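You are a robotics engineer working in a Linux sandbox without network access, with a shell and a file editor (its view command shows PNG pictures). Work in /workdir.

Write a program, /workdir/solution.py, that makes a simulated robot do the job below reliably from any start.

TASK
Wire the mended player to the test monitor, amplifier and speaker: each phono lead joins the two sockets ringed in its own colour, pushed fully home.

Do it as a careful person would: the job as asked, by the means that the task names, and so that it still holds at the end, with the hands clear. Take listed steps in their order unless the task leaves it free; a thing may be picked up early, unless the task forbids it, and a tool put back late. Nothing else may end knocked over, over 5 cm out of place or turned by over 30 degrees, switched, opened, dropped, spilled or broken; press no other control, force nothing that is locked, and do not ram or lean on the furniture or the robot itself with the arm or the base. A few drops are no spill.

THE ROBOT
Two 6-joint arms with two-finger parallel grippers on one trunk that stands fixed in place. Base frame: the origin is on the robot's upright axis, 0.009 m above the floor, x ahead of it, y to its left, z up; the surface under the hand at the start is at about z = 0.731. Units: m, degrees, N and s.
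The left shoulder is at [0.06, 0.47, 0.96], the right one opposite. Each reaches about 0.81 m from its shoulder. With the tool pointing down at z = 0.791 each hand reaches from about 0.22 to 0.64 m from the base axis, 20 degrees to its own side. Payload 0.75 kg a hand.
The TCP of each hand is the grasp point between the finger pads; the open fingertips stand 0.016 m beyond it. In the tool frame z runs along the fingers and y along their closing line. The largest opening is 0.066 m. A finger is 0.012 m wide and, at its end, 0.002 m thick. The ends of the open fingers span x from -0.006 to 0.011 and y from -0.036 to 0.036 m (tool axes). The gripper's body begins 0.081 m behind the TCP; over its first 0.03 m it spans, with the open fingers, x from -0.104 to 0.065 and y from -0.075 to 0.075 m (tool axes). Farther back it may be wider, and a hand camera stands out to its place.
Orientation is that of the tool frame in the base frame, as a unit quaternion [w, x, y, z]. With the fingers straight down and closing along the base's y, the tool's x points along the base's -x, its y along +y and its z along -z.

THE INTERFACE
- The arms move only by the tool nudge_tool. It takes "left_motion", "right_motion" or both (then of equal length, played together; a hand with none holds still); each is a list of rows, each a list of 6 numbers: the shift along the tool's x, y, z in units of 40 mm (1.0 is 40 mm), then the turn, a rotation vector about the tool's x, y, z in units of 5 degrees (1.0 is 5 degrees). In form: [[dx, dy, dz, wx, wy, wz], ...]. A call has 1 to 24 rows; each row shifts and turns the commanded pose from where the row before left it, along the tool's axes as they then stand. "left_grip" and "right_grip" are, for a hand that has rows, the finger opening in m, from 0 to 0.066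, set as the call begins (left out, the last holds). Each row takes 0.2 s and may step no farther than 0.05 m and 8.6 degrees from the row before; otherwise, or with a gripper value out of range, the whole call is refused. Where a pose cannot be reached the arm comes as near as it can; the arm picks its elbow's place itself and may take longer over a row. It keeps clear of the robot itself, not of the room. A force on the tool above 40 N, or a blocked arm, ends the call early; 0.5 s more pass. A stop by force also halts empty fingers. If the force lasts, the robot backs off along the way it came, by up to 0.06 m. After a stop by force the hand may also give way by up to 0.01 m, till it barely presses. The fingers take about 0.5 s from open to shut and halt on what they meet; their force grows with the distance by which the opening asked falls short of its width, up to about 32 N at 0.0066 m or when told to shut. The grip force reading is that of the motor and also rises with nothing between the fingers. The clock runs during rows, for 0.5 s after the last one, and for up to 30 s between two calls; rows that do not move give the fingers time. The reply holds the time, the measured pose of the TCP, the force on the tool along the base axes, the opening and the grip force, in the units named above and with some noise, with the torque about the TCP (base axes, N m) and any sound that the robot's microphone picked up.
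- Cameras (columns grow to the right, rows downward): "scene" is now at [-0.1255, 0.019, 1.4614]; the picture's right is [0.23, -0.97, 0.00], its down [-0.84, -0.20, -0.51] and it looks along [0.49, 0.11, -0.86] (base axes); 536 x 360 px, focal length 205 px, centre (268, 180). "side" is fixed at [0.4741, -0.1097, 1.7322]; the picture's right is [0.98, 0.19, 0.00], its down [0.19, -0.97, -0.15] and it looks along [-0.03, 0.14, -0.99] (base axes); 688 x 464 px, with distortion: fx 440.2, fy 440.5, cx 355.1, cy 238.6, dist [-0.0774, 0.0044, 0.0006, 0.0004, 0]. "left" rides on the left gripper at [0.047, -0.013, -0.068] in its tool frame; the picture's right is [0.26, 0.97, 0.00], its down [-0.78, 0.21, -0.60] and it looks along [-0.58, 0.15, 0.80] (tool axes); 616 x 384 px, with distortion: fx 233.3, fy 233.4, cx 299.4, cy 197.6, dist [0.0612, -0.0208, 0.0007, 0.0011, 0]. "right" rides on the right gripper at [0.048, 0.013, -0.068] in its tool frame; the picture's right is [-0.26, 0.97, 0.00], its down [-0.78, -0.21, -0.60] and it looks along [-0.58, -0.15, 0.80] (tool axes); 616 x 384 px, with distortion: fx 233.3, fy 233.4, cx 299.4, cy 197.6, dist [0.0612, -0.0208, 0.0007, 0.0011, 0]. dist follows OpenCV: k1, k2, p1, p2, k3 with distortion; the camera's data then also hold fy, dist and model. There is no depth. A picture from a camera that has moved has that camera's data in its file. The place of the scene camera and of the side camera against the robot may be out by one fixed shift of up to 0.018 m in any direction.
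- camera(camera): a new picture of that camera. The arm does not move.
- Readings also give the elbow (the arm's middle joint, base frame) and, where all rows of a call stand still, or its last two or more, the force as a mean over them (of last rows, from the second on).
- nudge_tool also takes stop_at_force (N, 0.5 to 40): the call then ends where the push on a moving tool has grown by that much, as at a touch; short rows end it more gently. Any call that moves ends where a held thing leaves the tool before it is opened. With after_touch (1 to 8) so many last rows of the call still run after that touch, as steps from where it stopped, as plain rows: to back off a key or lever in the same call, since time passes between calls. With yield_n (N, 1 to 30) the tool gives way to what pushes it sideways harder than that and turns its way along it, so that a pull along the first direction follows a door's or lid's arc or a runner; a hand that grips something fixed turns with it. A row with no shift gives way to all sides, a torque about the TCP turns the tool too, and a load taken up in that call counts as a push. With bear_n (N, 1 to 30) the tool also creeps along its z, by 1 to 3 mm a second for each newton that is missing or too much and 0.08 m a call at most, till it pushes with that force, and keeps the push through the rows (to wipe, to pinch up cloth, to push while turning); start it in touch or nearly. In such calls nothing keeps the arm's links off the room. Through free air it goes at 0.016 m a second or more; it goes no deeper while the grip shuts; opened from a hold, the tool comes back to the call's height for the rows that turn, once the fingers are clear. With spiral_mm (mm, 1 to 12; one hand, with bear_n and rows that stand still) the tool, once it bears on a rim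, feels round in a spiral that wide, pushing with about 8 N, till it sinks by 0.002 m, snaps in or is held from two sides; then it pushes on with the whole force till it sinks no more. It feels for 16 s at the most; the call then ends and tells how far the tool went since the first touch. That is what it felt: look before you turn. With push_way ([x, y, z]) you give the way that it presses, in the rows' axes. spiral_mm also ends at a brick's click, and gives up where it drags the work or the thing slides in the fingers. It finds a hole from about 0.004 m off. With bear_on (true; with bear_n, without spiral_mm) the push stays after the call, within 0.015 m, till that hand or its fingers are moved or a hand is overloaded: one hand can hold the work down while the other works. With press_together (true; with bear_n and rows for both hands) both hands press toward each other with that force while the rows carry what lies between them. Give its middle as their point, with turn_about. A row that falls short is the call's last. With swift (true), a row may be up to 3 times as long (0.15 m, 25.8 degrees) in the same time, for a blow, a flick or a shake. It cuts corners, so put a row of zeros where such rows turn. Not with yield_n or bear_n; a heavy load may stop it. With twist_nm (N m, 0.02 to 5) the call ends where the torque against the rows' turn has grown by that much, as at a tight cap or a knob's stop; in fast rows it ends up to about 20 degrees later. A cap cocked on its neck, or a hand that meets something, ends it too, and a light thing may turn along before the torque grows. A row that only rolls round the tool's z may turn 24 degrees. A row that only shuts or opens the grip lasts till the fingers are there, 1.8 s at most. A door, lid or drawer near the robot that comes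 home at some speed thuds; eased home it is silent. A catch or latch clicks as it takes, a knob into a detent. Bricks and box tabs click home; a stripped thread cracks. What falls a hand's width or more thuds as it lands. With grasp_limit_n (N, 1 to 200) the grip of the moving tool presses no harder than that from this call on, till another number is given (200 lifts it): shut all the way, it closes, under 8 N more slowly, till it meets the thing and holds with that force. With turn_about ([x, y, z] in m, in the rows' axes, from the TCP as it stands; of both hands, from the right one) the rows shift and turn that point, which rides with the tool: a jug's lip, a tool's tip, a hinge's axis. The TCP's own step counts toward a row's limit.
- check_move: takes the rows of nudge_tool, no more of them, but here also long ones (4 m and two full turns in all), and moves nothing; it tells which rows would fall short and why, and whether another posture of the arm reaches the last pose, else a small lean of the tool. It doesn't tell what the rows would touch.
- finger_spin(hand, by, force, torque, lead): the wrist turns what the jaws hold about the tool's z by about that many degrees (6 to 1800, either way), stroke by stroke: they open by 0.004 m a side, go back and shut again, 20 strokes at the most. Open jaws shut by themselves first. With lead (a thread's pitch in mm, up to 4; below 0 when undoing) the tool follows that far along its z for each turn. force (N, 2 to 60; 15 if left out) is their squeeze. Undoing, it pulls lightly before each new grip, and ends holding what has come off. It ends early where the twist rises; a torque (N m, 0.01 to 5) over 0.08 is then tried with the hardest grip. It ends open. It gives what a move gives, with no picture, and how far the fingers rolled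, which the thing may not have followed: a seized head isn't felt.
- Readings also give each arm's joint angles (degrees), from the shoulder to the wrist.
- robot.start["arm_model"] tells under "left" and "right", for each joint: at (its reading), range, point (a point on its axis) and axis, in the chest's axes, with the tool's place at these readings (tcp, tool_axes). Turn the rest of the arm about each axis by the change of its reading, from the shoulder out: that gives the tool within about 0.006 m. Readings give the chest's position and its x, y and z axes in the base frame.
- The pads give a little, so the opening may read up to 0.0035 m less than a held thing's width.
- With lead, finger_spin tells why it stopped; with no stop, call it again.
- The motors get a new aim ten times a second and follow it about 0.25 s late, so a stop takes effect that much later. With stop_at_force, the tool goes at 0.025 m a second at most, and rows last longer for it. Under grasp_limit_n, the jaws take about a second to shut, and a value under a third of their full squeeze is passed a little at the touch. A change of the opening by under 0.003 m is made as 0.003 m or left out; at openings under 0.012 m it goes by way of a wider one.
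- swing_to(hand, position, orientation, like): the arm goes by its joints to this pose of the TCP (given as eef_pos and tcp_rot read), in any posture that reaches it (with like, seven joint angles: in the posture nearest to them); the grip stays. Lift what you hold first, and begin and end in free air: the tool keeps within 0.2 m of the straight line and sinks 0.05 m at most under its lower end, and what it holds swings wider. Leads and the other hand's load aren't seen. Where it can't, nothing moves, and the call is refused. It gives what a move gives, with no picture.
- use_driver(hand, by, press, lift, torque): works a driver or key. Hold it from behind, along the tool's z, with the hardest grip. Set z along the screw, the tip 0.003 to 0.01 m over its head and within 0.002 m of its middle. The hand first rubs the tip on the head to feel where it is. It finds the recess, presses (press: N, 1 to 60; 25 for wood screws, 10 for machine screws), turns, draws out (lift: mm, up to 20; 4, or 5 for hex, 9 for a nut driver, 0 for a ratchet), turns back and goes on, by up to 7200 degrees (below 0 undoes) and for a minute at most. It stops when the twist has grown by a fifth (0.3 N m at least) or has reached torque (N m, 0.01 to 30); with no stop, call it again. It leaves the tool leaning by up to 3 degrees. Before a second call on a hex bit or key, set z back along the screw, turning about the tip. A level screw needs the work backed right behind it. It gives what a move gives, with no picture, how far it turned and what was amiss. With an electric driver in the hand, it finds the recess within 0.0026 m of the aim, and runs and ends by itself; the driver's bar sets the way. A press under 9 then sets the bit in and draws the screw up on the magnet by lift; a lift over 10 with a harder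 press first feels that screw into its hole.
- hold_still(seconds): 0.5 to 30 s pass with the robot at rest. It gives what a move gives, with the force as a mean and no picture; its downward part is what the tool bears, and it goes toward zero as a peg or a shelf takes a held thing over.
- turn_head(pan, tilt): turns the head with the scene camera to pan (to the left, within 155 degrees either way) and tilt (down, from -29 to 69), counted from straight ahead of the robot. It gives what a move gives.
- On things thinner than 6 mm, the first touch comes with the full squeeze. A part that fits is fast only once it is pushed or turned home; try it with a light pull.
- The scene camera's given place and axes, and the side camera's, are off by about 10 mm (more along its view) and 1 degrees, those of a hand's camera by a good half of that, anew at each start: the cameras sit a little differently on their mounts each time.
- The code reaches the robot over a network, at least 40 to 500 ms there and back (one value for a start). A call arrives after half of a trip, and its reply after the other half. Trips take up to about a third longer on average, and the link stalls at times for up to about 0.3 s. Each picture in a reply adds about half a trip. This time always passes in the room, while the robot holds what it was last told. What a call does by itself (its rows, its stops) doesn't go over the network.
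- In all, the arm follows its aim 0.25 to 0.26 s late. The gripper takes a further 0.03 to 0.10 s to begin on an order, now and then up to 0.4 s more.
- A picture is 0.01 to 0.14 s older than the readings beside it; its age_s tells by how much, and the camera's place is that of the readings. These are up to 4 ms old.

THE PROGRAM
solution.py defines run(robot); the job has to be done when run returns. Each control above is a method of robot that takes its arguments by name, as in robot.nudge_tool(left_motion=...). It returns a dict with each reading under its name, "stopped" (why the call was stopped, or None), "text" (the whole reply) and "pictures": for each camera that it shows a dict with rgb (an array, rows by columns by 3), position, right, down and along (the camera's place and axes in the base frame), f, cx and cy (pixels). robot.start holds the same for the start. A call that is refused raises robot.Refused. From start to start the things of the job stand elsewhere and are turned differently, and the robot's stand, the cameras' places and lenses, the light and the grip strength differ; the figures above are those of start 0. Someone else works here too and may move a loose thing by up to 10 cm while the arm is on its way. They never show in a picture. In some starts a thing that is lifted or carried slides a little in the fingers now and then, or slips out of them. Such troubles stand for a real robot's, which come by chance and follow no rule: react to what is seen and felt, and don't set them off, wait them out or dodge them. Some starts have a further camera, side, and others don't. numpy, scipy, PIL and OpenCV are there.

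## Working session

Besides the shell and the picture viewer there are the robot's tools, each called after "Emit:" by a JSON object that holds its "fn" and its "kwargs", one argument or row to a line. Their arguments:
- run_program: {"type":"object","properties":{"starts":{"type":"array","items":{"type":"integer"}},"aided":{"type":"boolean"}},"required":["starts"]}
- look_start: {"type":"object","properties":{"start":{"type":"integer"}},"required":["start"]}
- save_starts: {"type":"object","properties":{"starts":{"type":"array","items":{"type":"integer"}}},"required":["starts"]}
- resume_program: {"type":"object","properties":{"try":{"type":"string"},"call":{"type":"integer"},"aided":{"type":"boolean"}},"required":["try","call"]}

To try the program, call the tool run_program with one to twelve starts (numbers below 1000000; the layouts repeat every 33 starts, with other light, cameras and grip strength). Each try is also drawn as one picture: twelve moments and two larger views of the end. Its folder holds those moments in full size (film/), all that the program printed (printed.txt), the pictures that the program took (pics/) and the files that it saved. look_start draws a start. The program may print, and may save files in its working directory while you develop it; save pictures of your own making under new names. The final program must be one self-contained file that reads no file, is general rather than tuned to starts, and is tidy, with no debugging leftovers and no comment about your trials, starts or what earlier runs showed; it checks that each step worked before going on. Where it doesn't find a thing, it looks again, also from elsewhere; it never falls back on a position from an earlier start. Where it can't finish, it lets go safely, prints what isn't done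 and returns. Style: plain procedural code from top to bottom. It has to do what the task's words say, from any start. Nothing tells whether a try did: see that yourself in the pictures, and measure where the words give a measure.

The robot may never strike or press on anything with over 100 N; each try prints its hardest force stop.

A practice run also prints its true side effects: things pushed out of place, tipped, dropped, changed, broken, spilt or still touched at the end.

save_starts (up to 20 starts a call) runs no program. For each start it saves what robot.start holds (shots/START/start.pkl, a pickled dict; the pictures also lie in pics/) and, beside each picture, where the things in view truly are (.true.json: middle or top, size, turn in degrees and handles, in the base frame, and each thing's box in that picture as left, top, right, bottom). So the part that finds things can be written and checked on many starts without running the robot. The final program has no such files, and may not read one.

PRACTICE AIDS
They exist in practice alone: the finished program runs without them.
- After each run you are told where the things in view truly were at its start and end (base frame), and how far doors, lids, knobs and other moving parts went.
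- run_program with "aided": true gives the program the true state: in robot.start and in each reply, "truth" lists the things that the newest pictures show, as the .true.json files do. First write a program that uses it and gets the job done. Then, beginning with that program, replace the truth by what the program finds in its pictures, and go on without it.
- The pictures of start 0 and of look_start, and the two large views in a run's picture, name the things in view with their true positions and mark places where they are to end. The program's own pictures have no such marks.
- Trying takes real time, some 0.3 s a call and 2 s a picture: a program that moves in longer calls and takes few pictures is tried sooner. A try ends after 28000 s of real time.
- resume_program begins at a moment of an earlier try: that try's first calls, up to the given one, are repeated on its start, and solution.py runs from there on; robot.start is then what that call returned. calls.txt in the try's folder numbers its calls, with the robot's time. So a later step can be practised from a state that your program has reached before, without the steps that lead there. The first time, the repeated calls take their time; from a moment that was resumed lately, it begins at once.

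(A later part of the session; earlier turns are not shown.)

Emit:
{"fn": "run_program", "kwargs": {
  "starts": [3042,322,9934,9937,9940,9943,9946,9949,9952,9955,9961,9964]
}}

```text
start 3042: the program ran to its end; ended at 1562 s after 979 calls; force stops 2, the hardest at 41 N; side effects: screen cloth is still touched; picture: runs/053_start3042/film.png
truly, at the start (base frame, m): yellow phono lead middle [0.188, 0.137, 0.734]; yellow phono plug middle [0.278, 0.03, 0.738], turned 48.0 degrees; yellow phono plug middle [0.307, 0.063, 0.738], turned 45.0 degrees; white phono lead middle [0.456, 0.101, 0.734]; white phono plug middle [0.464, -0.038, 0.738], turned -166.0 degrees; white phono plug middle [0.507, -0.028, 0.738], turned -167.0 degrees; red phono lead middle [0.64, -0.234, 0.734]; red phono plug middle [0.543, -0.135, 0.738], turned 33.0 degrees; red phono plug middle [0.578, -0.109, 0.738], turned -141.0 degrees; blue phono lead middle [0.432, -0.229, 0.734]; blue phono plug middle [0.331, -0.133, 0.738], turned -142.0 degrees; blue phono plug middle [0.366, -0.106, 0.738], turned -142.0 degrees; test monitor middle [0.394, 0.343, 0.828], turned -46.0 degrees; mended player middle [0.568, 0.173, 0.766], turned -50.0 degrees
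truly, at the end (base frame, m): yellow phono lead middle [0.293, 0.175, 0.747]; yellow phono plug middle [0.345, 0.247, 0.767], turned 127.0 degrees; yellow phono plug middle [0.441, 0.163, 0.767], turned -43.0 degrees; white phono lead middle [0.48, 0.028, 0.749]; white phono plug middle [0.5, 0.094, 0.767], turned 131.0 degrees; white phono plug middle [0.609, -0.037, 0.767], turned 130.0 degrees; red phono lead middle [0.51, -0.1, 0.751]; red phono plug middle [0.648, -0.082, 0.767], turned 137.0 degrees; red phono plug middle [0.539, 0.047, 0.767], turned 134.0 degrees; blue phono lead middle [0.637, -0.265, 0.747]; blue phono plug middle [0.768, -0.224, 0.767], turned 129.0 degrees; blue phono plug middle [0.701, -0.143, 0.767], turned 145.0 degrees; test monitor middle [0.394, 0.343, 0.828], turned -46.0 degrees; blue cloth middle [0.116, 0.603, 0.75], its own corners [[0.248, 0.651, 0.732], [0.165, 0.678, 0.732], [0.024, 0.607, 0.732], [0.063, 0.454, 0.747]], 29% lying open; mended player middle [0.57, 0.173, 0.766], turned -50.0 degrees

start 322: the program ran to its end; ended at 1372 s after 789 calls; force stops 0; side effects: none; picture: runs/053_start322/film.png
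truly, at the start (base frame, m): yellow phono lead middle [0.429, 0.065, 0.749]; yellow phono plug middle [0.38, -0.066, 0.753], turned -13.0 degrees; yellow phono plug middle [0.423, -0.074, 0.753], turned -8.0 degrees; white phono lead middle [0.464, -0.022, 0.749]; white phono plug middle [0.428, -0.156, 0.753], turned -5.0 degrees; white phono plug middle [0.471, -0.162, 0.753], turned -6.0 degrees; red phono lead middle [0.546, -0.553, 0.749]; red phono plug middle [0.522, -0.416, 0.753], turned -1.0 degrees; red phono plug middle [0.566, -0.416, 0.753], turned -175.0 degrees; blue phono lead middle [0.364, -0.428, 0.749]; blue phono plug middle [0.304, -0.302, 0.753], turned -163.0 degrees; blue phono plug middle [0.346, -0.289, 0.753], turned -163.0 degrees; test monitor middle [0.628, 0.092, 0.843], turned -85.0 degrees; mended player middle [0.674, -0.143, 0.781], turned -86.0 degrees
truly, at the end (base frame, m): yellow phono lead middle [0.416, -0.031, 0.763]; yellow phono plug middle [0.566, -0.074, 0.782], turned 29.0 degrees; yellow phono plug middle [0.53, 0.049, 0.782], turned -83.0 degrees; white phono lead middle [0.447, -0.25, 0.761]; white phono plug middle [0.582, -0.334, 0.782], turned 84.0 degrees; white phono plug middle [0.572, -0.165, 0.783], turned 90.0 degrees; red phono lead middle [0.451, -0.314, 0.764]; red phono plug middle [0.576, -0.224, 0.783], turned 96.0 degrees; red phono plug middle [0.586, -0.394, 0.783], turned -80.0 degrees; blue phono lead middle [0.467, -0.548, 0.761]; blue phono plug middle [0.591, -0.474, 0.782], turned 99.0 degrees; blue phono plug middle [0.596, -0.583, 0.783], turned -81.0 degrees; blue cloth middle [0.571, 0.471, 0.768], its own corners [[0.703, 0.431, 0.747], [0.654, 0.503, 0.747], [0.503, 0.53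, 0.747], [0.445, 0.383, 0.769]], 28% lying open

start 9934: the program ran to its end; ended at 1246 s after 752 calls; force stops 0; side effects: none; picture: runs/053_start9934/film.png
truly, at the start (base frame, m): yellow phono lead middle [0.317, 0.156, 0.75]; yellow phono plug middle [0.312, 0.016, 0.752], turned -169.0 degrees; yellow phono plug middle [0.355, 0.024, 0.752], turned 9.0 degrees; white phono lead middle [0.306, 0.209, 0.749]; white phono plug middle [0.386, 0.093, 0.752], turned -172.0 degrees; white phono plug middle [0.416, 0.125, 0.752], turned -141.0 degrees; red phono lead middle [0.408, -0.179, 0.748]; red phono plug middle [0.343, -0.053, 0.752], turned -3.0 degrees; red phono plug middle [0.387, -0.054, 0.752], turned -179.0 degrees; blue phono lead middle [0.326, -0.271, 0.748]; blue phono plug middle [0.3, -0.134, 0.752], turned -178.0 degrees; blue phono plug middle [0.344, -0.133, 0.752], turned -178.0 degrees; test monitor middle [0.57, 0.323, 0.842], turned -83.0 degrees; mended player middle [0.6, 0.095, 0.78], turned -83.0 degrees; test speaker middle [0.615, -0.364, 0.847], turned -91.0 degrees; test amplifier middle [0.63, -0.158, 0.789], turned -83.0 degrees
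truly, at the end (base frame, m): yellow phono lead middle [0.406, 0.14, 0.792]; yellow phono plug middle [0.489, 0.158, 0.781], turned 14.0 degrees; yellow phono plug middle [0.473, 0.275, 0.782], turned 104.0 degrees; white phono lead middle [0.425, 0.038, 0.784]; white phono plug middle [0.499, 0.068, 0.782], turned -83.0 degrees; white phono plug middle [0.518, -0.102, 0.782], turned 96.0 degrees; red phono lead middle [0.454, -0.131, 0.765]; red phono plug middle [0.526, -0.162, 0.782], turned 98.0 degrees; red phono plug middle [0.507, 0.008, 0.781], turned -86.0 degrees; blue phono lead middle [0.4, -0.299, 0.761]; blue phono plug middle [0.515, -0.35, 0.781], turned 95.0 degrees; blue phono plug middle [0.536, -0.241, 0.781], turned -99.0 degrees; test monitor middle [0.57, 0.323, 0.842], turned -83.0 degrees; test speaker middle [0.619, -0.364, 0.847], turned -92.0 degrees; blue cloth middle [0.464, 0.702, 0.766], its own corners [[0.599, 0.669, 0.746], [0.545, 0.739, 0.746], [0.394, 0.757, 0.746], [0.344, 0.607, 0.768]], 28% lying open

start 9937: the program ran to its end; ended at 1758 s after 1029 calls; force stops 0; side effects: none; picture: runs/053_start9937/film.png
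truly, at the start (base frame, m): yellow phono lead middle [0.341, 0.305, 0.744]; yellow phono plug middle [0.316, 0.168, 0.748], turned -2.0 degrees; yellow phono plug middle [0.36, 0.167, 0.748], turned -5.0 degrees; white phono lead middle [0.525, 0.222, 0.744]; white phono plug middle [0.429, 0.121, 0.748], turned 146.0 degrees; white phono plug middle [0.465, 0.096, 0.748], turned -35.0 degrees; red phono lead middle [0.466, -0.148, 0.744]; red phono plug middle [0.418, -0.018, 0.748], turned 11.0 degrees; red phono plug middle [0.461, -0.009, 0.748], turned 10.0 degrees; blue phono lead middle [0.346, -0.285, 0.744]; blue phono plug middle [0.277, -0.164, 0.748], turned -158.0 degrees; blue phono plug middle [0.318, -0.148, 0.748], turned -158.0 degrees; test monitor middle [0.604, 0.293, 0.838], turned -92.0 degrees; mended player middle [0.6, 0.063, 0.776], turned -92.0 degrees; test amplifier middle [0.591, -0.192, 0.785], turned -92.0 degrees; test speaker middle [0.568, -0.386, 0.843], turned -90.0 degrees
truly, at the end (base frame, m): yellow phono lead middle [0.416, 0.255, 0.757]; yellow phono plug middle [0.494, 0.244, 0.777], turned 91.0 degrees; yellow phono plug middle [0.497, 0.14, 0.777], turned -89.0 degrees; white phono lead middle [0.442, -0.005, 0.768]; white phono plug middle [0.495, 0.05, 0.777], turned 89.0 degrees; white phono plug middle [0.49, -0.118, 0.778], turned -92.0 degrees; red phono lead middle [0.419, -0.114, 0.763]; red phono plug middle [0.488, -0.178, 0.777], turned -92.0 degrees; red phono plug middle [0.493, -0.01, 0.777], turned -93.0 degrees; blue phono lead middle [0.369, -0.348, 0.757]; blue phono plug middle [0.465, -0.374, 0.777], turned 95.0 degrees; blue phono plug middle [0.485, -0.258, 0.777], turned 95.0 degrees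; test speaker middle [0.569, -0.386, 0.843], turned -91.0 degrees; test monitor middle [0.594, 0.282, 0.838], turned -88.0 degrees; test amplifier middle [0.593, -0.192, 0.785], turned -92.0 degrees

start 9940: the program ran to its end; ended at 4747 s after 2506 calls; force stops 12, the hardest at 55 N; side effects: none; picture: runs/053_start9940/film.png
truly, at the start (base frame, m): yellow phono lead middle [0.391, 0.311, 0.748]; yellow phono plug middle [0.283, 0.223, 0.751], turned -42.0 degrees; yellow phono plug middle [0.316, 0.194, 0.751], turned -46.0 degrees; white phono lead middle [0.496, 0.213, 0.748]; white phono plug middle [0.391, 0.121, 0.751], turned 142.0 degrees; white phono plug middle [0.424, 0.093, 0.751], turned 147.0 degrees; red phono lead middle [0.311, -0.213, 0.749]; red phono plug middle [0.314, -0.075, 0.751], turned 171.0 degrees; red phono plug middle [0.358, -0.081, 0.751], turned 170.0 degrees; blue phono lead middle [0.285, -0.325, 0.748]; blue phono plug middle [0.28, -0.186, 0.751], turned 173.0 degrees; blue phono plug middle [0.324, -0.191, 0.751], turned 176.0 degrees; test amplifier middle [0.541, -0.219, 0.789], turned -94.0 degrees; test speaker middle [0.516, -0.415, 0.847], turned -97.0 degrees; mended player middle [0.56, 0.035, 0.78], turned -94.0 degrees; test monitor middle [0.574, 0.265, 0.842], turned -94.0 degrees
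truly, at the end (base frame, m): yellow phono lead middle [0.424, 0.2, 0.763]; yellow phono plug middle [0.463, 0.117, 0.781], turned 85.0 degrees; yellow phono plug middle [0.462, 0.221, 0.781], turned 89.0 degrees; white phono lead middle [0.356, -0.068, 0.776]; white phono plug middle [0.456, 0.027, 0.781], turned 83.0 degrees; white phono plug middle [0.443, -0.142, 0.781], turned 86.0 degrees; red phono lead middle [0.349, -0.174, 0.763]; red phono plug middle [0.452, -0.034, 0.781], turned -99.0 degrees; red phono plug middle [0.439, -0.201, 0.781], turned -97.0 degrees; blue phono lead middle [0.322, -0.274, 0.763]; blue phono plug middle [0.433, -0.281, 0.781], turned 88.0 degrees; blue phono plug middle [0.417, -0.393, 0.781], turned -99.0 degrees; test speaker middle [0.519, -0.415, 0.847], turned -97.0 degrees; test monitor middle [0.564, 0.254, 0.842], turned -91.0 degrees; test amplifier middle [0.543, -0.219, 0.789], turned -94.0 degrees; blue cloth middle [0.542, 0.657, 0.766], its own corners [[0.668, 0.599, 0.746], [0.629, 0.677, 0.746], [0.483, 0.725, 0.746], [0.406, 0.587, 0.767]], 28% lying open

start 9943: the program ran to its end; ended at 1193 s after 774 calls; force stops 0; side effects: none; picture: runs/053_start9943/film.png
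truly, at the start (base frame, m): yellow phono lead middle [0.367, 0.332, 0.74]; yellow phono plug middle [0.345, 0.194, 0.744], turned -1.0 degrees; yellow phono plug middle [0.389, 0.194, 0.744], turned -4.0 degrees; white phono lead middle [0.462, 0.247, 0.74]; white phono plug middle [0.423, 0.113, 0.744], turned 174.0 degrees; white phono plug middle [0.466, 0.108, 0.744], turned -11.0 degrees; red phono lead middle [0.47, -0.237, 0.74]; red phono plug middle [0.425, -0.105, 0.744], turned 8.0 degrees; red phono plug middle [0.468, -0.098, 0.744], turned -166.0 degrees; blue phono lead middle [0.349, -0.238, 0.74]; blue phono plug middle [0.329, -0.1, 0.744], turned 180.0 degrees; blue phono plug middle [0.373, -0.101, 0.744], turned 180.0 degrees; test monitor middle [0.608, 0.306, 0.834], turned -86.0 degrees; mended player middle [0.635, 0.067, 0.772], turned -91.0 degrees; test amplifier middle [0.632, -0.188, 0.781], turned -91.0 degrees
truly, at the end (base frame, m): yellow phono lead middle [0.446, 0.263, 0.755]; yellow phono plug middle [0.511, 0.262, 0.774], turned 97.0 degrees; yellow phono plug middle [0.533, 0.143, 0.774], turned 85.0 degrees; white phono lead middle [0.424, -0.02, 0.757]; white phono plug middle [0.532, 0.053, 0.774], turned 155.0 degrees; white phono plug middle [0.53, -0.116, 0.774], turned 87.0 degrees; red phono lead middle [0.4, -0.096, 0.753]; red phono plug middle [0.531, -0.007, 0.774], turned -93.0 degrees; red phono plug middle [0.529, -0.175, 0.774], turned -100.0 degrees; blue phono lead middle [0.398, -0.326, 0.754]; blue phono plug middle [0.51, -0.369, 0.774], turned -82.0 degrees; blue phono plug middle [0.527, -0.256, 0.774], turned -139.0 degrees; test speaker middle [0.613, -0.383, 0.839], turned -92.0 degrees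; test monitor middle [0.609, 0.306, 0.834], turned -85.0 degrees

start 9946: the program ran to its end; ended at 6722 s after 2762 calls; force stops 14, the hardest at 59 N; side effects: none; picture: runs/053_start9946/film.png
truly, at the start (base frame, m): yellow phono lead middle [0.332, 0.154, 0.751]; yellow phono plug middle [0.322, 0.015, 0.755], turned 4.0 degrees; yellow phono plug middle [0.366, 0.019, 0.755], turned 1.0 degrees; white phono lead middle [0.438, 0.24, 0.751]; white phono plug middle [0.44, 0.101, 0.755], turned -169.0 degrees; white phono plug middle [0.483, 0.108, 0.755], turned 6.0 degrees; red phono lead middle [0.504, -0.282, 0.752]; red phono plug middle [0.43, -0.166, 0.755], turned 27.0 degrees; red phono plug middle [0.471, -0.146, 0.755], turned 23.0 degrees; blue phono lead middle [0.431, -0.293, 0.752]; blue phono plug middle [0.326, -0.199, 0.755], turned -141.0 degrees; blue phono plug middle [0.362, -0.174, 0.755], turned -143.0 degrees; test amplifier middle [0.623, -0.192, 0.792], turned -86.0 degrees; test speaker middle [0.636, -0.382, 0.85], turned -86.0 degrees; test monitor middle [0.583, 0.291, 0.845], turned -86.0 degrees; mended player middle [0.604, 0.062, 0.783], turned -86.0 degrees
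truly, at the end (base frame, m): yellow phono lead middle [0.37, 0.198, 0.765]; yellow phono plug middle [0.485, 0.248, 0.784], turned -81.0 degrees; yellow phono plug middle [0.496, 0.131, 0.784], turned 87.0 degrees; white phono lead middle [0.384, 0.09, 0.761]; white phono plug middle [0.502, 0.041, 0.784], turned 90.0 degrees; white phono plug middle [0.336, -0.047, 0.755], turned -10.0 degrees; red phono lead middle [0.363, -0.244, 0.755]; red phono plug middle [0.359, -0.075, 0.756], turned 36.0 degrees; red phono plug middle [0.338, -0.331, 0.755], turned -159.0 degrees; blue phono lead middle [0.398, -0.342, 0.755]; blue phono plug middle [0.326, -0.251, 0.755], turned 175.0 degrees; blue phono plug middle [0.373, -0.189, 0.756], turned 54.0 degrees; test speaker middle [0.635, -0.379, 0.85], turned -87.0 degrees; test monitor middle [0.583, 0.291, 0.845], turned -86.0 degrees; test amplifier middle [0.612, -0.186, 0.792], turned -92.0 degrees; blue cloth middle [0.495, 0.675, 0.769], its own corners [[0.628, 0.636, 0.749], [0.577, 0.708, 0.749], [0.426, 0.733, 0.749], [0.37, 0.585, 0.771]], 28% lying open
Not done: no plug is home in the player's red socket.
Not done: no plug is home in the amplifier's white socket.
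Not done: no plug is home in the amplifier's red socket.
Not done: no plug is home in the amplifier's blue socket.
Not done: no plug is home in the speaker's blue socket.

start 9949: the program ran to its end; ended at 1911 s after 995 calls; force stops 0; side effects: none; picture: runs/053_start9949/film.png
truly, at the start (base frame, m): yellow phono lead middle [0.309, 0.202, 0.735]; yellow phono plug middle [0.287, 0.065, 0.739], turned -1.0 degrees; yellow phono plug middle [0.331, 0.065, 0.739], turned -4.0 degrees; white phono lead middle [0.483, 0.271, 0.735]; white phono plug middle [0.446, 0.136, 0.739], turned 174.0 degrees; white phono plug middle [0.49, 0.131, 0.739], turned 174.0 degrees; red phono lead middle [0.47, -0.173, 0.735]; red phono plug middle [0.412, -0.047, 0.739], turned 14.0 degrees; red phono plug middle [0.454, -0.035, 0.739], turned -161.0 degrees; blue phono lead middle [0.364, -0.164, 0.735]; blue phono plug middle [0.281, -0.052, 0.739], turned -152.0 degrees; blue phono plug middle [0.321, -0.032, 0.739], turned -152.0 degrees; test amplifier middle [0.63, -0.147, 0.776], turned -86.0 degrees; mended player middle [0.611, 0.108, 0.767], turned -86.0 degrees; test monitor middle [0.591, 0.337, 0.829], turned -86.0 degrees; test speaker middle [0.642, -0.336, 0.834], turned -86.0 degrees
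truly, at the end (base frame, m): yellow phono lead middle [0.375, 0.242, 0.748]; yellow phono plug middle [0.492, 0.294, 0.768], turned 63.0 degrees; yellow phono plug middle [0.503, 0.179, 0.768], turned 90.0 degrees; white phono lead middle [0.444, 0.075, 0.758]; white phono plug middle [0.52, -0.085, 0.768], turned 92.0 degrees; white phono plug middle [0.509, 0.089, 0.768], turned -85.0 degrees; red phono lead middle [0.438, -0.122, 0.758]; red phono plug middle [0.513, 0.029, 0.768], turned 94.0 degrees; red phono plug middle [0.525, -0.146, 0.768], turned 103.0 degrees; blue phono lead middle [0.448, -0.237, 0.76]; blue phono plug middle [0.54, -0.333, 0.769], turned 91.0 degrees; blue phono plug middle [0.531, -0.225, 0.769], turned -82.0 degrees; test monitor middle [0.59, 0.337, 0.829], turned -86.0 degrees; test speaker middle [0.644, -0.336, 0.834], turned -86.0 degrees

start 9952: the program ran to its end; ended at 1226 s after 770 calls; force stops 0; side effects: none; picture: runs/053_start9952/film.png
truly, at the start (base frame, m): yellow phono lead middle [0.31, 0.235, 0.741]; yellow phono plug middle [0.335, 0.098, 0.744], turned 19.0 degrees; yellow phono plug middle [0.376, 0.113, 0.744], turned 16.0 degrees; white phono lead middle [0.469, 0.235, 0.741]; white phono plug middle [0.448, 0.097, 0.744], turned -178.0 degrees; white phono plug middle [0.492, 0.098, 0.744], turned -3.0 degrees; red phono lead middle [0.493, -0.22, 0.741]; red phono plug middle [0.447, -0.089, 0.744], turned 8.0 degrees; red phono plug middle [0.491, -0.081, 0.744], turned -167.0 degrees; blue phono lead middle [0.396, -0.151, 0.741]; blue phono plug middle [0.374, -0.024, 0.744], turned -162.0 degrees; blue phono plug middle [0.416, -0.01, 0.744], turned -162.0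 degrees; test amplifier middle [0.636, -0.14, 0.782], turned -85.0 degrees; test monitor middle [0.592, 0.343, 0.835], turned -85.0 degrees; test speaker middle [0.634, -0.347, 0.84], turned -92.0 degrees; mended player middle [0.615, 0.114, 0.773], turned -85.0 degrees
truly, at the end (base frame, m): yellow phono lead middle [0.386, 0.261, 0.753]; yellow phono plug middle [0.494, 0.299, 0.774], turned 68.0 degrees; yellow phono plug middle [0.506, 0.18, 0.774], turned -41.0 degrees; white phono lead middle [0.4, -0.001, 0.757]; white phono plug middle [0.513, 0.09, 0.774], turned 81.0 degrees; white phono plug middle [0.526, -0.079, 0.774], turned 92.0 degrees; red phono lead middle [0.426, -0.105, 0.769]; red phono plug middle [0.518, 0.03, 0.774], turned -88.0 degrees; red phono plug middle [0.531, -0.139, 0.774], turned 93.0 degrees; blue phono lead middle [0.415, -0.289, 0.751]; blue phono plug middle [0.531, -0.333, 0.774], turned 97.0 degrees; blue phono plug middle [0.537, -0.219, 0.774], turned 100.0 degrees; test monitor middle [0.592, 0.343, 0.835], turned -85.0 degrees; test speaker middle [0.634, -0.347, 0.84], turned -92.0 degrees

start 9955: the program ran to its end; ended at 1416 s after 885 calls; force stops 0; side effects: none; picture: runs/053_start9955/film.png
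truly, at the start (base frame, m): yellow phono lead middle [0.322, 0.161, 0.751]; yellow phono plug middle [0.387, 0.038, 0.754], turned 36.0 degrees; yellow phono plug middle [0.422, 0.064, 0.754], turned 33.0 degrees; white phono lead middle [0.428, 0.292, 0.751]; white phono plug middle [0.441, 0.153, 0.754], turned -164.0 degrees; white phono plug middle [0.483, 0.164, 0.754], turned 11.0 degrees; red phono lead middle [0.479, -0.125, 0.751]; red phono plug middle [0.493, 0.013, 0.754], turned -15.0 degrees; red phono plug middle [0.535, 0.002, 0.754], turned -15.0 degrees; blue phono lead middle [0.406, -0.137, 0.752]; blue phono plug middle [0.306, -0.052, 0.754], turned 31.0 degrees; blue phono plug middle [0.331, -0.011, 0.754], turned 39.0 degrees; test amplifier middle [0.691, -0.124, 0.792], turned -85.0 degrees; test speaker middle [0.697, -0.317, 0.85], turned -85.0 degrees
truly, at the end (base frame, m): yellow phono lead middle [0.445, 0.186, 0.769]; yellow phono plug middle [0.562, 0.196, 0.784], turned 93.0 degrees; yellow phono plug middle [0.539, 0.314, 0.784], turned -73.0 degrees; white phono lead middle [0.446, 0.03, 0.768]; white phono plug middle [0.57, 0.107, 0.785], turned 86.0 degrees; white phono plug middle [0.581, -0.063, 0.784], turned -89.0 degrees; red phono lead middle [0.496, -0.088, 0.778]; red phono plug middle [0.586, -0.122, 0.784], turned -88.0 degrees; red phono plug middle [0.574, 0.047, 0.784], turned 103.0 degrees; blue phono lead middle [0.499, -0.226, 0.774]; blue phono plug middle [0.594, -0.316, 0.784], turned -83.0 degrees; blue phono plug middle [0.592, -0.202, 0.784], turned -86.0 degrees; test monitor middle [0.633, 0.365, 0.845], turned -81.0 degrees; test speaker middle [0.698, -0.317, 0.85], turned -85.0 degrees

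start 9961: the program ran to its end; ended at 1429 s after 835 calls; force stops 0; side effects: none; picture: runs/053_start9961/film.png
truly, at the start (base frame, m): yellow phono lead middle [0.333, 0.053, 0.748]; yellow phono plug middle [0.277, -0.077, 0.751], turned -13.0 degrees; yellow phono plug middle [0.321, -0.083, 0.751], turned -11.0 degrees; white phono lead middle [0.355, 0.195, 0.748]; white phono plug middle [0.361, 0.048, 0.751], turned -175.0 degrees; white phono plug middle [0.426, 0.081, 0.751], turned 23.0 degrees; red phono lead middle [0.395, -0.273, 0.747]; red phono plug middle [0.406, -0.134, 0.751], turned -16.0 degrees; red phono plug middle [0.449, -0.144, 0.751], turned 170.0 degrees; blue phono lead middle [0.322, -0.297, 0.747]; blue phono plug middle [0.298, -0.159, 0.751], turned -178.0 degrees; blue phono plug middle [0.342, -0.159, 0.751], turned -178.0 degrees; test amplifier middle [0.566, -0.313, 0.788], turned -96.0 degrees; mended player middle [0.594, -0.06, 0.779], turned -96.0 degrees; test speaker middle [0.544, -0.502, 0.846], turned -96.0 degrees; test monitor middle [0.611, 0.186, 0.841], turned -91.0 degrees
truly, at the end (base frame, m): yellow phono lead middle [0.424, 0.023, 0.779]; yellow phono plug middle [0.509, 0.151, 0.781], turned 87.0 degrees; yellow phono plug middle [0.5, 0.026, 0.78], turned 80.0 degrees; white phono lead middle [0.41, -0.089, 0.773]; white phono plug middle [0.49, -0.063, 0.781], turned -92.0 degrees; white phono plug middle [0.47, -0.232, 0.781], turned 82.0 degrees; red phono lead middle [0.349, -0.2, 0.772]; red phono plug middle [0.484, -0.123, 0.78], turned 82.0 degrees; red phono plug middle [0.463, -0.292, 0.781], turned 85.0 degrees; blue phono lead middle [0.357, -0.429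, 0.775]; blue phono plug middle [0.455, -0.371, 0.781], turned -96.0 degrees; blue phono plug middle [0.442, -0.481, 0.781], turned 62.0 degrees; test speaker middle [0.544, -0.502, 0.846], turned -96.0 degrees; test amplifier middle [0.567, -0.313, 0.788], turned -96.0 degrees; test monitor middle [0.611, 0.186, 0.841], turned -91.0 degrees; blue cloth middle [0.598, 0.563, 0.766], its own corners [[0.722, 0.5, 0.745], [0.685, 0.58, 0.745], [0.542, 0.632, 0.745], [0.459, 0.497, 0.767]], 28% lying open

start 9964: the program ran to its end; ended at 1471 s after 834 calls; force stops 0; side effects: none; picture: runs/053_start9964/film.png
truly, at the start (base frame, m): yellow phono lead middle [0.322, 0.163, 0.751]; yellow phono plug middle [0.259, 0.038, 0.754], turned -19.0 degrees; yellow phono plug middle [0.301, 0.025, 0.754], turned -22.0 degrees; white phono lead middle [0.414, 0.169, 0.751]; white phono plug middle [0.395, 0.03, 0.754], turned -178.0 degrees; white phono plug middle [0.439, 0.031, 0.754], turned -3.0 degrees; red phono lead middle [0.506, -0.184, 0.751]; red phono plug middle [0.423, -0.072, 0.754], turned 27.0 degrees; red phono plug middle [0.462, -0.052, 0.754], turned 27.0 degrees; blue phono lead middle [0.434, -0.304, 0.751]; blue phono plug middle [0.332, -0.21, 0.754], turned -141.0 degrees; blue phono plug middle [0.366, -0.182, 0.754], turned -141.0 degrees; test monitor middle [0.561, 0.298, 0.844], turned -82.0 degrees; mended player middle [0.592, 0.058, 0.782], turned -86.0 degrees; test amplifier middle [0.612, -0.196, 0.792], turned -86.0 degrees; test speaker middle [0.614, -0.391, 0.849], turned -87.0 degrees
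truly, at the end (base frame, m): yellow phono lead middle [0.372, 0.217, 0.765]; yellow phono plug middle [0.465, 0.249, 0.784], turned 125.0 degrees; yellow phono plug middle [0.484, 0.125, 0.784], turned 85.0 degrees; white phono lead middle [0.377, -0.056, 0.765]; white phono plug middle [0.491, 0.035, 0.784], turned 89.0 degrees; white phono plug middle [0.503, -0.133, 0.784], turned 96.0 degrees; red phono lead middle [0.437, -0.184, 0.771]; red phono plug middle [0.495, -0.025, 0.784], turned 97.0 degrees; red phono plug middle [0.507, -0.193, 0.784], turned 94.0 degrees; blue phono lead middle [0.447, -0.36, 0.77]; blue phono plug middle [0.511, -0.385, 0.784], turned 84.0 degrees; blue phono plug middle [0.512, -0.272, 0.784], turned 94.0 degrees; test monitor middle [0.561, 0.298, 0.844], turned -82.0 degrees; test speaker middle [0.615, -0.391, 0.849], turned -87.0 degrees; blue cloth middle [0.482, 0.671, 0.769], its own corners [[0.615, 0.632, 0.749], [0.564, 0.704, 0.749], [0.413, 0.729, 0.749], [0.357, 0.58, 0.77]], 28% lying open; test amplifier middle [0.612, -0.196, 0.791], turned -86.0 degrees
```

View /workdir/runs/053_start9946/film.png

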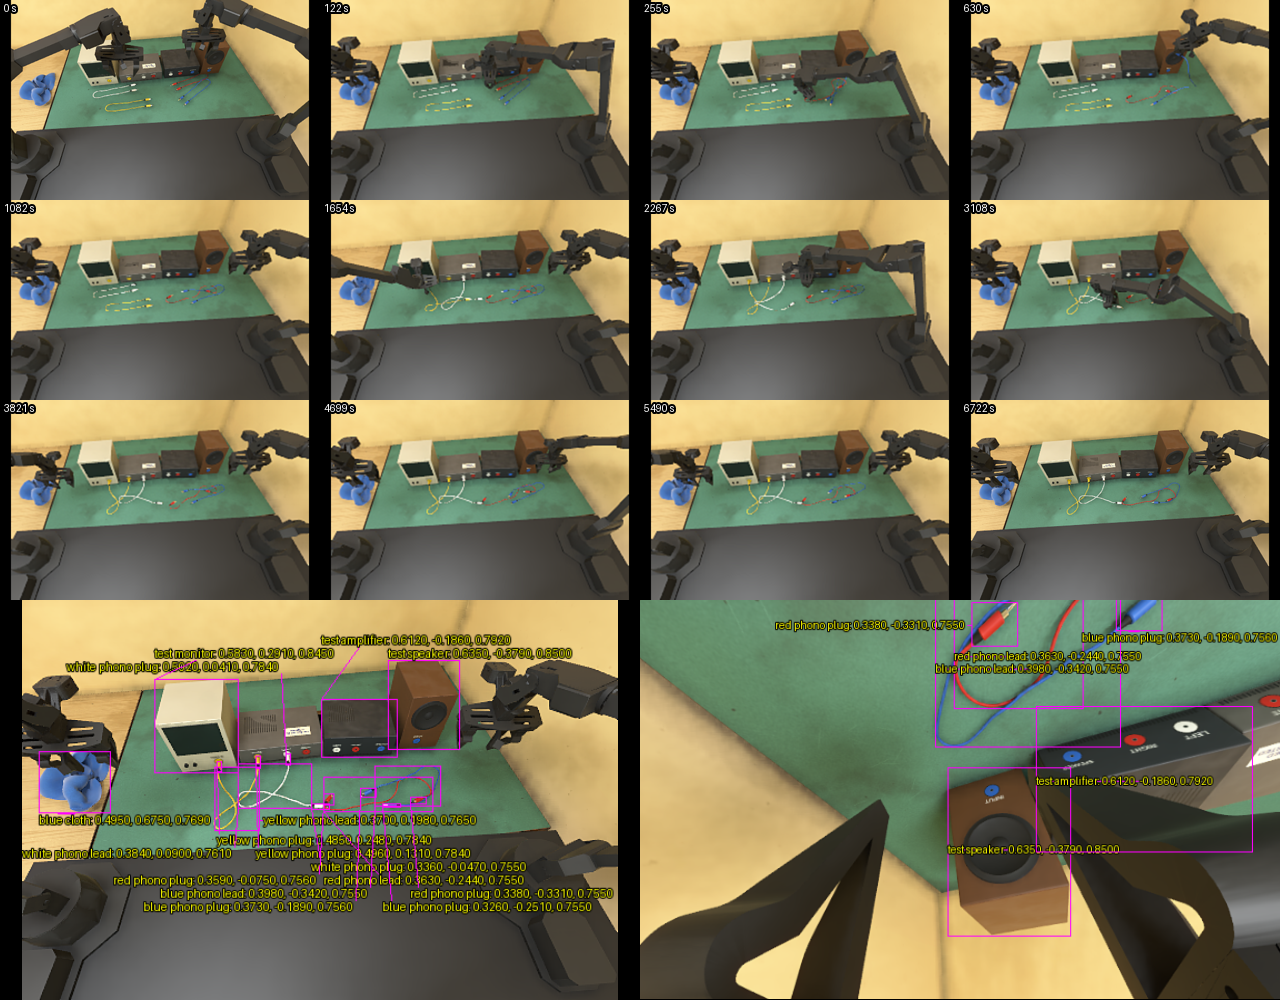

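```bash
cd /workdir
wc -l dev/p*.py; cat dev/mk.sh; cat dev/p1_base.py | sed -n 1,400p
```

```text
  208 dev/p1_base.py
  290 dev/p2_vision.py
  338 dev/p3_plugs.py
  197 dev/p4_moves.py
  216 dev/p5_plan.py
  390 dev/p6_handling.py
  260 dev/p7_task.py
   16 dev/pushes.py
 1915 total
#!/bin/sh
# mk.sh -> solution.py with logging
cd /workdir; cat dev/p[0-9]*.py dev/debug.py "$@" > solution.py; python3 -c "import ast;ast.parse(open('solution.py').read())"
"""Plug four phono leads into the sockets ringed in their own colours.

The hand cameras find the rings, which also serve to calibrate the arms. Then one plug after another is
found on the mat, taken by its barrel, measured in the fingers, lined up and pushed in till it snaps home.
"""
import collections
import itertools

import cv2
import numpy as np
from scipy.optimize import least_squares
from scipy.spatial.transform import Rotation

HANDS = ("left", "right")
SIDE = {"left": 1, "right": -1}
UP = np.array([0.0, 0.0, 1.0])

# The arms. Joint angles are in radians and counted the same way on both sides.
SHOULDER = {hand: np.array([0.06, 0.47 * SIDE[hand], 0.96]) for hand in HANDS}
UPPER_ARM, FOREARM, WRIST_TO_TCP = 0.30585, 0.300, 0.19974
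CRANK = np.arctan2(0.05955, 0.300)
JOINT_MIN = np.radians([-170, -35, 22, -168, -100, -168])
JOINT_MAX = np.radians([170, 67, 160, 168, 120, 168])
STICTION = np.radians([0.30, 0.68, 0.50, 0.10, 0.12, 0.10])
STIFFNESS = np.array([70, 265, 260, 60, 130, 10])

# What is known about each arm: command, last reading and calibration.
ARM = {hand: {} for hand in HANDS}


# ---------------------------------------------------------------- geometry

def about(axis, angle):
    """Rotation matrix (or a stack of them) about the x, y or z axis."""
    i, j = {"x": (1, 2), "y": (2, 0), "z": (0, 1)}[axis]
    matrix = np.zeros(np.shape(angle) + (3, 3)) + np.eye(3)
    matrix[..., i, i] = matrix[..., j, j] = np.cos(angle)
    matrix[..., j, i] = np.sin(angle)
    matrix[..., i, j] = -np.sin(angle)
    return matrix


def from_rotvec(vector):
    return Rotation.from_rotvec(vector).as_matrix()


def to_rotvec(matrix):
    return Rotation.from_matrix(matrix).as_rotvec()


def length(vector):
    return np.linalg.norm(vector, axis=-1)


def unit(vector):
    return vector / length(vector)[..., None]


def wrap(angle):
    return (angle + np.pi) % (2 * np.pi) - np.pi


def cheapest(options):
    """The one of these tuples that begins with the lowest cost."""
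    return min(options, key=lambda option: option[0], default=None)


def direction(heading, rise=0.0):
    return np.array([np.cos(heading) * np.cos(rise), np.sin(heading) * np.cos(rise), np.sin(rise)])


def tool_axes(heading, lean, roll=0.0):
    """Fingers pointing down, leaned toward the heading and rolled about it (both in degrees)."""
    return about("z", heading) @ about("x", np.radians(roll)) @ about("y", np.pi - np.radians(lean))


# -------------------------------------------------------------- kinematics

def chain(hand, joints):
    """Elbow, wrist, TCP and tool axes for one set of joint angles or a stack of them."""
    q = np.moveaxis(joints, -1, 0)
    waist = about("z", q[0])
    forearm = waist @ about("y", q[1] + q[2])
    axes = forearm @ about("z", q[3]) @ about("y", q[4]) @ about("z", q[5])
    elbow = SHOULDER[hand] + UPPER_ARM * (waist @ about("y", q[1] + CRANK))[..., 2]
    wrist = elbow + FOREARM * forearm[..., 2]
    return elbow, wrist, wrist + WRIST_TO_TCP * axes[..., 2], axes


def forward(hand, joints):
    """The TCP and the tool axes at these joint angles."""
    return chain(hand, joints)[2:]


def jacobian(hand, joints):
    """How the tool shifts and turns with each joint."""
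    tcp, axes = forward(hand, joints + 1e-5 * np.eye(7, 6))
    return np.c_[tcp[:6] - tcp[6], to_rotvec(axes[:6] @ axes[6].T)].T / 1e-5


def joint_step(hand, joints, shift, turn):
    """The small joint motion for this shift of the TCP; the turn gives way at a straight wrist."""
    weights = np.array([1, 1, 1, 0.05, 0.05, 0.05])
    weighted = jacobian(hand, joints) * weights[:, None]
    damping = np.diag([1e-6, 1e-6, 1e-6, 4e-5, 1e-6, 1e-6])
    return np.linalg.solve(weighted.T @ weighted + damping, weighted.T @ (np.r_[shift, turn] * weights))


def inverse(hand, tcp, axes, like):
    """The joint angles for one pose or a stack of them, with the wrist the same way round as in like."""
    wrist = tcp - WRIST_TO_TCP * axes[..., 2] - SHOULDER[hand]
    span = length(wrist).clip(0.1, UPPER_ARM + FOREARM - 1e-6)
    at_shoulder = np.arccos((UPPER_ARM ** 2 + span ** 2 - FOREARM ** 2) / (2 * UPPER_ARM * span))
    at_elbow = np.arccos((UPPER_ARM ** 2 + FOREARM ** 2 - span ** 2) / (2 * UPPER_ARM * FOREARM))
    waist = np.arctan2(wrist[..., 1], wrist[..., 0])
    shoulder = np.arccos(unit(wrist)[..., 2]) - at_shoulder - CRANK
    elbow = np.pi - at_elbow + CRANK
    rest = np.moveaxis(about("y", -shoulder - elbow) @ about("z", -waist) @ axes, (-2, -1), (0, 1))
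    sign = np.copysign(1, rest[0, 2] * np.cos(like[..., 3]) + rest[1, 2] * np.sin(like[..., 3]))
    roll, twist = np.arctan2(sign * rest[1, 2], sign * rest[0, 2]), np.arctan2(sign * rest[2, 1], -sign * rest[2, 0])
    bend = sign * np.arccos(rest[2, 2].clip(-1, 1))
    return like + wrap(np.stack([waist, shoulder, elbow, roll, bend, twist], -1) - like)


def shifted(hand, joints, shift):
    """The joint angles that put the tool this much farther on."""
    tcp, axes = forward(hand, joints)
    return inverse(hand, tcp + shift, axes, joints)


def postures(hand, tcp, axes, stretch):
    """The sets of joint angles that reach this pose and pass the usual limits by no more than the stretch."""
    joints = inverse(hand, tcp, axes, np.zeros(6))
    flipped = wrap(joints * [1, 1, 1, 1, -1, 1] + [0, 0, 0, np.pi, 0, np.pi])
    return [q for q in (joints, flipped) if np.all((q > JOINT_MIN) & (q < JOINT_MAX + stretch))]


def corrected(hand, errors, joints, tcp, axes):
    """The true pose behind a reading, given six joint offsets, the reading's shift and the gripper's turn."""
    tcp, axes = forward(hand, inverse(hand, tcp + errors[6:9], axes, joints) + errors[:6])
    return tcp, axes @ from_rotvec(errors[9:12])


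def tool_pose(hand):
    """Where the tool truly is now."""
    arm = ARM[hand]
    return corrected(hand, arm["errors"], arm["joints"], arm["tcp"], arm["axes"])


def true_joints(hand):
    return ARM[hand]["joints"] + ARM[hand]["errors"][:6]


# ------------------------------------------------------------------ motion

def take_reading(hand, reply):
    """Note what a reply tells of an arm, and count the snaps heard."""
    arm, tcp = ARM[hand], np.array(reply[hand + "_eef_pos"])
    axes = Rotation.from_quat(np.roll(reply[hand + "_tcp_rot"], -1)).as_matrix()
    angles = np.radians(np.delete(reply[hand + "_joint angles"], 2)) * np.where([1, 0, 0, 1, 0, 1], -SIDE[hand], 1)
    arm.update(tcp=tcp, axes=axes, angles=angles, joints=inverse(hand, tcp + arm["errors"][6:9], axes, angles),
               force=np.array(reply[hand + "_force"]), opening=reply[hand + "_gripper_width"],
               snaps=arm["snaps"] + ("snap" in reply["text"]))


def restart_command(hand, reply):
    """Take the command to be where the arm has come to rest, as at the start and after a call cut short."""
    take_reading(hand, reply)
    arm = ARM[hand]
    arm.update(command=(arm["tcp"], arm["axes"]), aim=arm["joints"], preload=np.zeros(6))


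def lag(hand):
    """How far the TCP trails its aim; the soft arm shows any pull on it this way."""
    return forward(hand, ARM[hand]["aim"])[0] - forward(hand, ARM[hand]["joints"])[0]


def drive(robot, hand, aims, grip=None, pause=0, lead=8):
    """Run the motors through these angles, leading each joint by its stiction. False if cut short."""
    arm = ARM[hand]
    rows = []
    for aim in aims:
        arm["preload"] = np.clip(arm["preload"] + lead * (aim - arm["aim"]), -STICTION, STICTION)
        old_tcp, old_axes = arm["command"]
        tcp, axes = forward(hand, shifted(hand, aim, -arm["errors"][6:9]) + arm["preload"])
        turn = to_rotvec(old_axes.T @ axes)
        parts = 1 + int(max(length(tcp - old_tcp) / 0.045, length(turn) / 0.145))
        for part in range(parts):
            shift = (tcp - old_tcp) @ old_axes @ from_rotvec(turn * part / parts)
            rows.append((np.r_[shift / 0.04, np.degrees(turn) / 5] / parts).tolist())
        arm.update(command=(tcp, axes), aim=aim)
    rows += [[0.0] * 6] * pause
    fingers = {} if grip is None else {hand + "_grip": grip}
    for first in range(0, len(rows), 24):
        reply = robot.nudge_tool(**{hand + "_motion": rows[first:first + 24]}, **fingers)
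        take_reading(hand, reply)
        arm["blocked"] = any(word in str(reply["stopped"]) for word in ("blocked", "force"))
        if reply["stopped"] or "out of reach" in reply["text"]:
            restart_command(hand, robot.hold_still(seconds=1.5))
            return False
    return True


def ease_off(robot, hand):
    """Let the aim come back to where the arm stands, so that it no longer pushes or pulls."""
    arm = ARM[hand]
    arm["preload"] = np.zeros(6)
    drive(robot, hand, np.linspace(arm["aim"], arm["joints"], 4), pause=2, lead=0)
```

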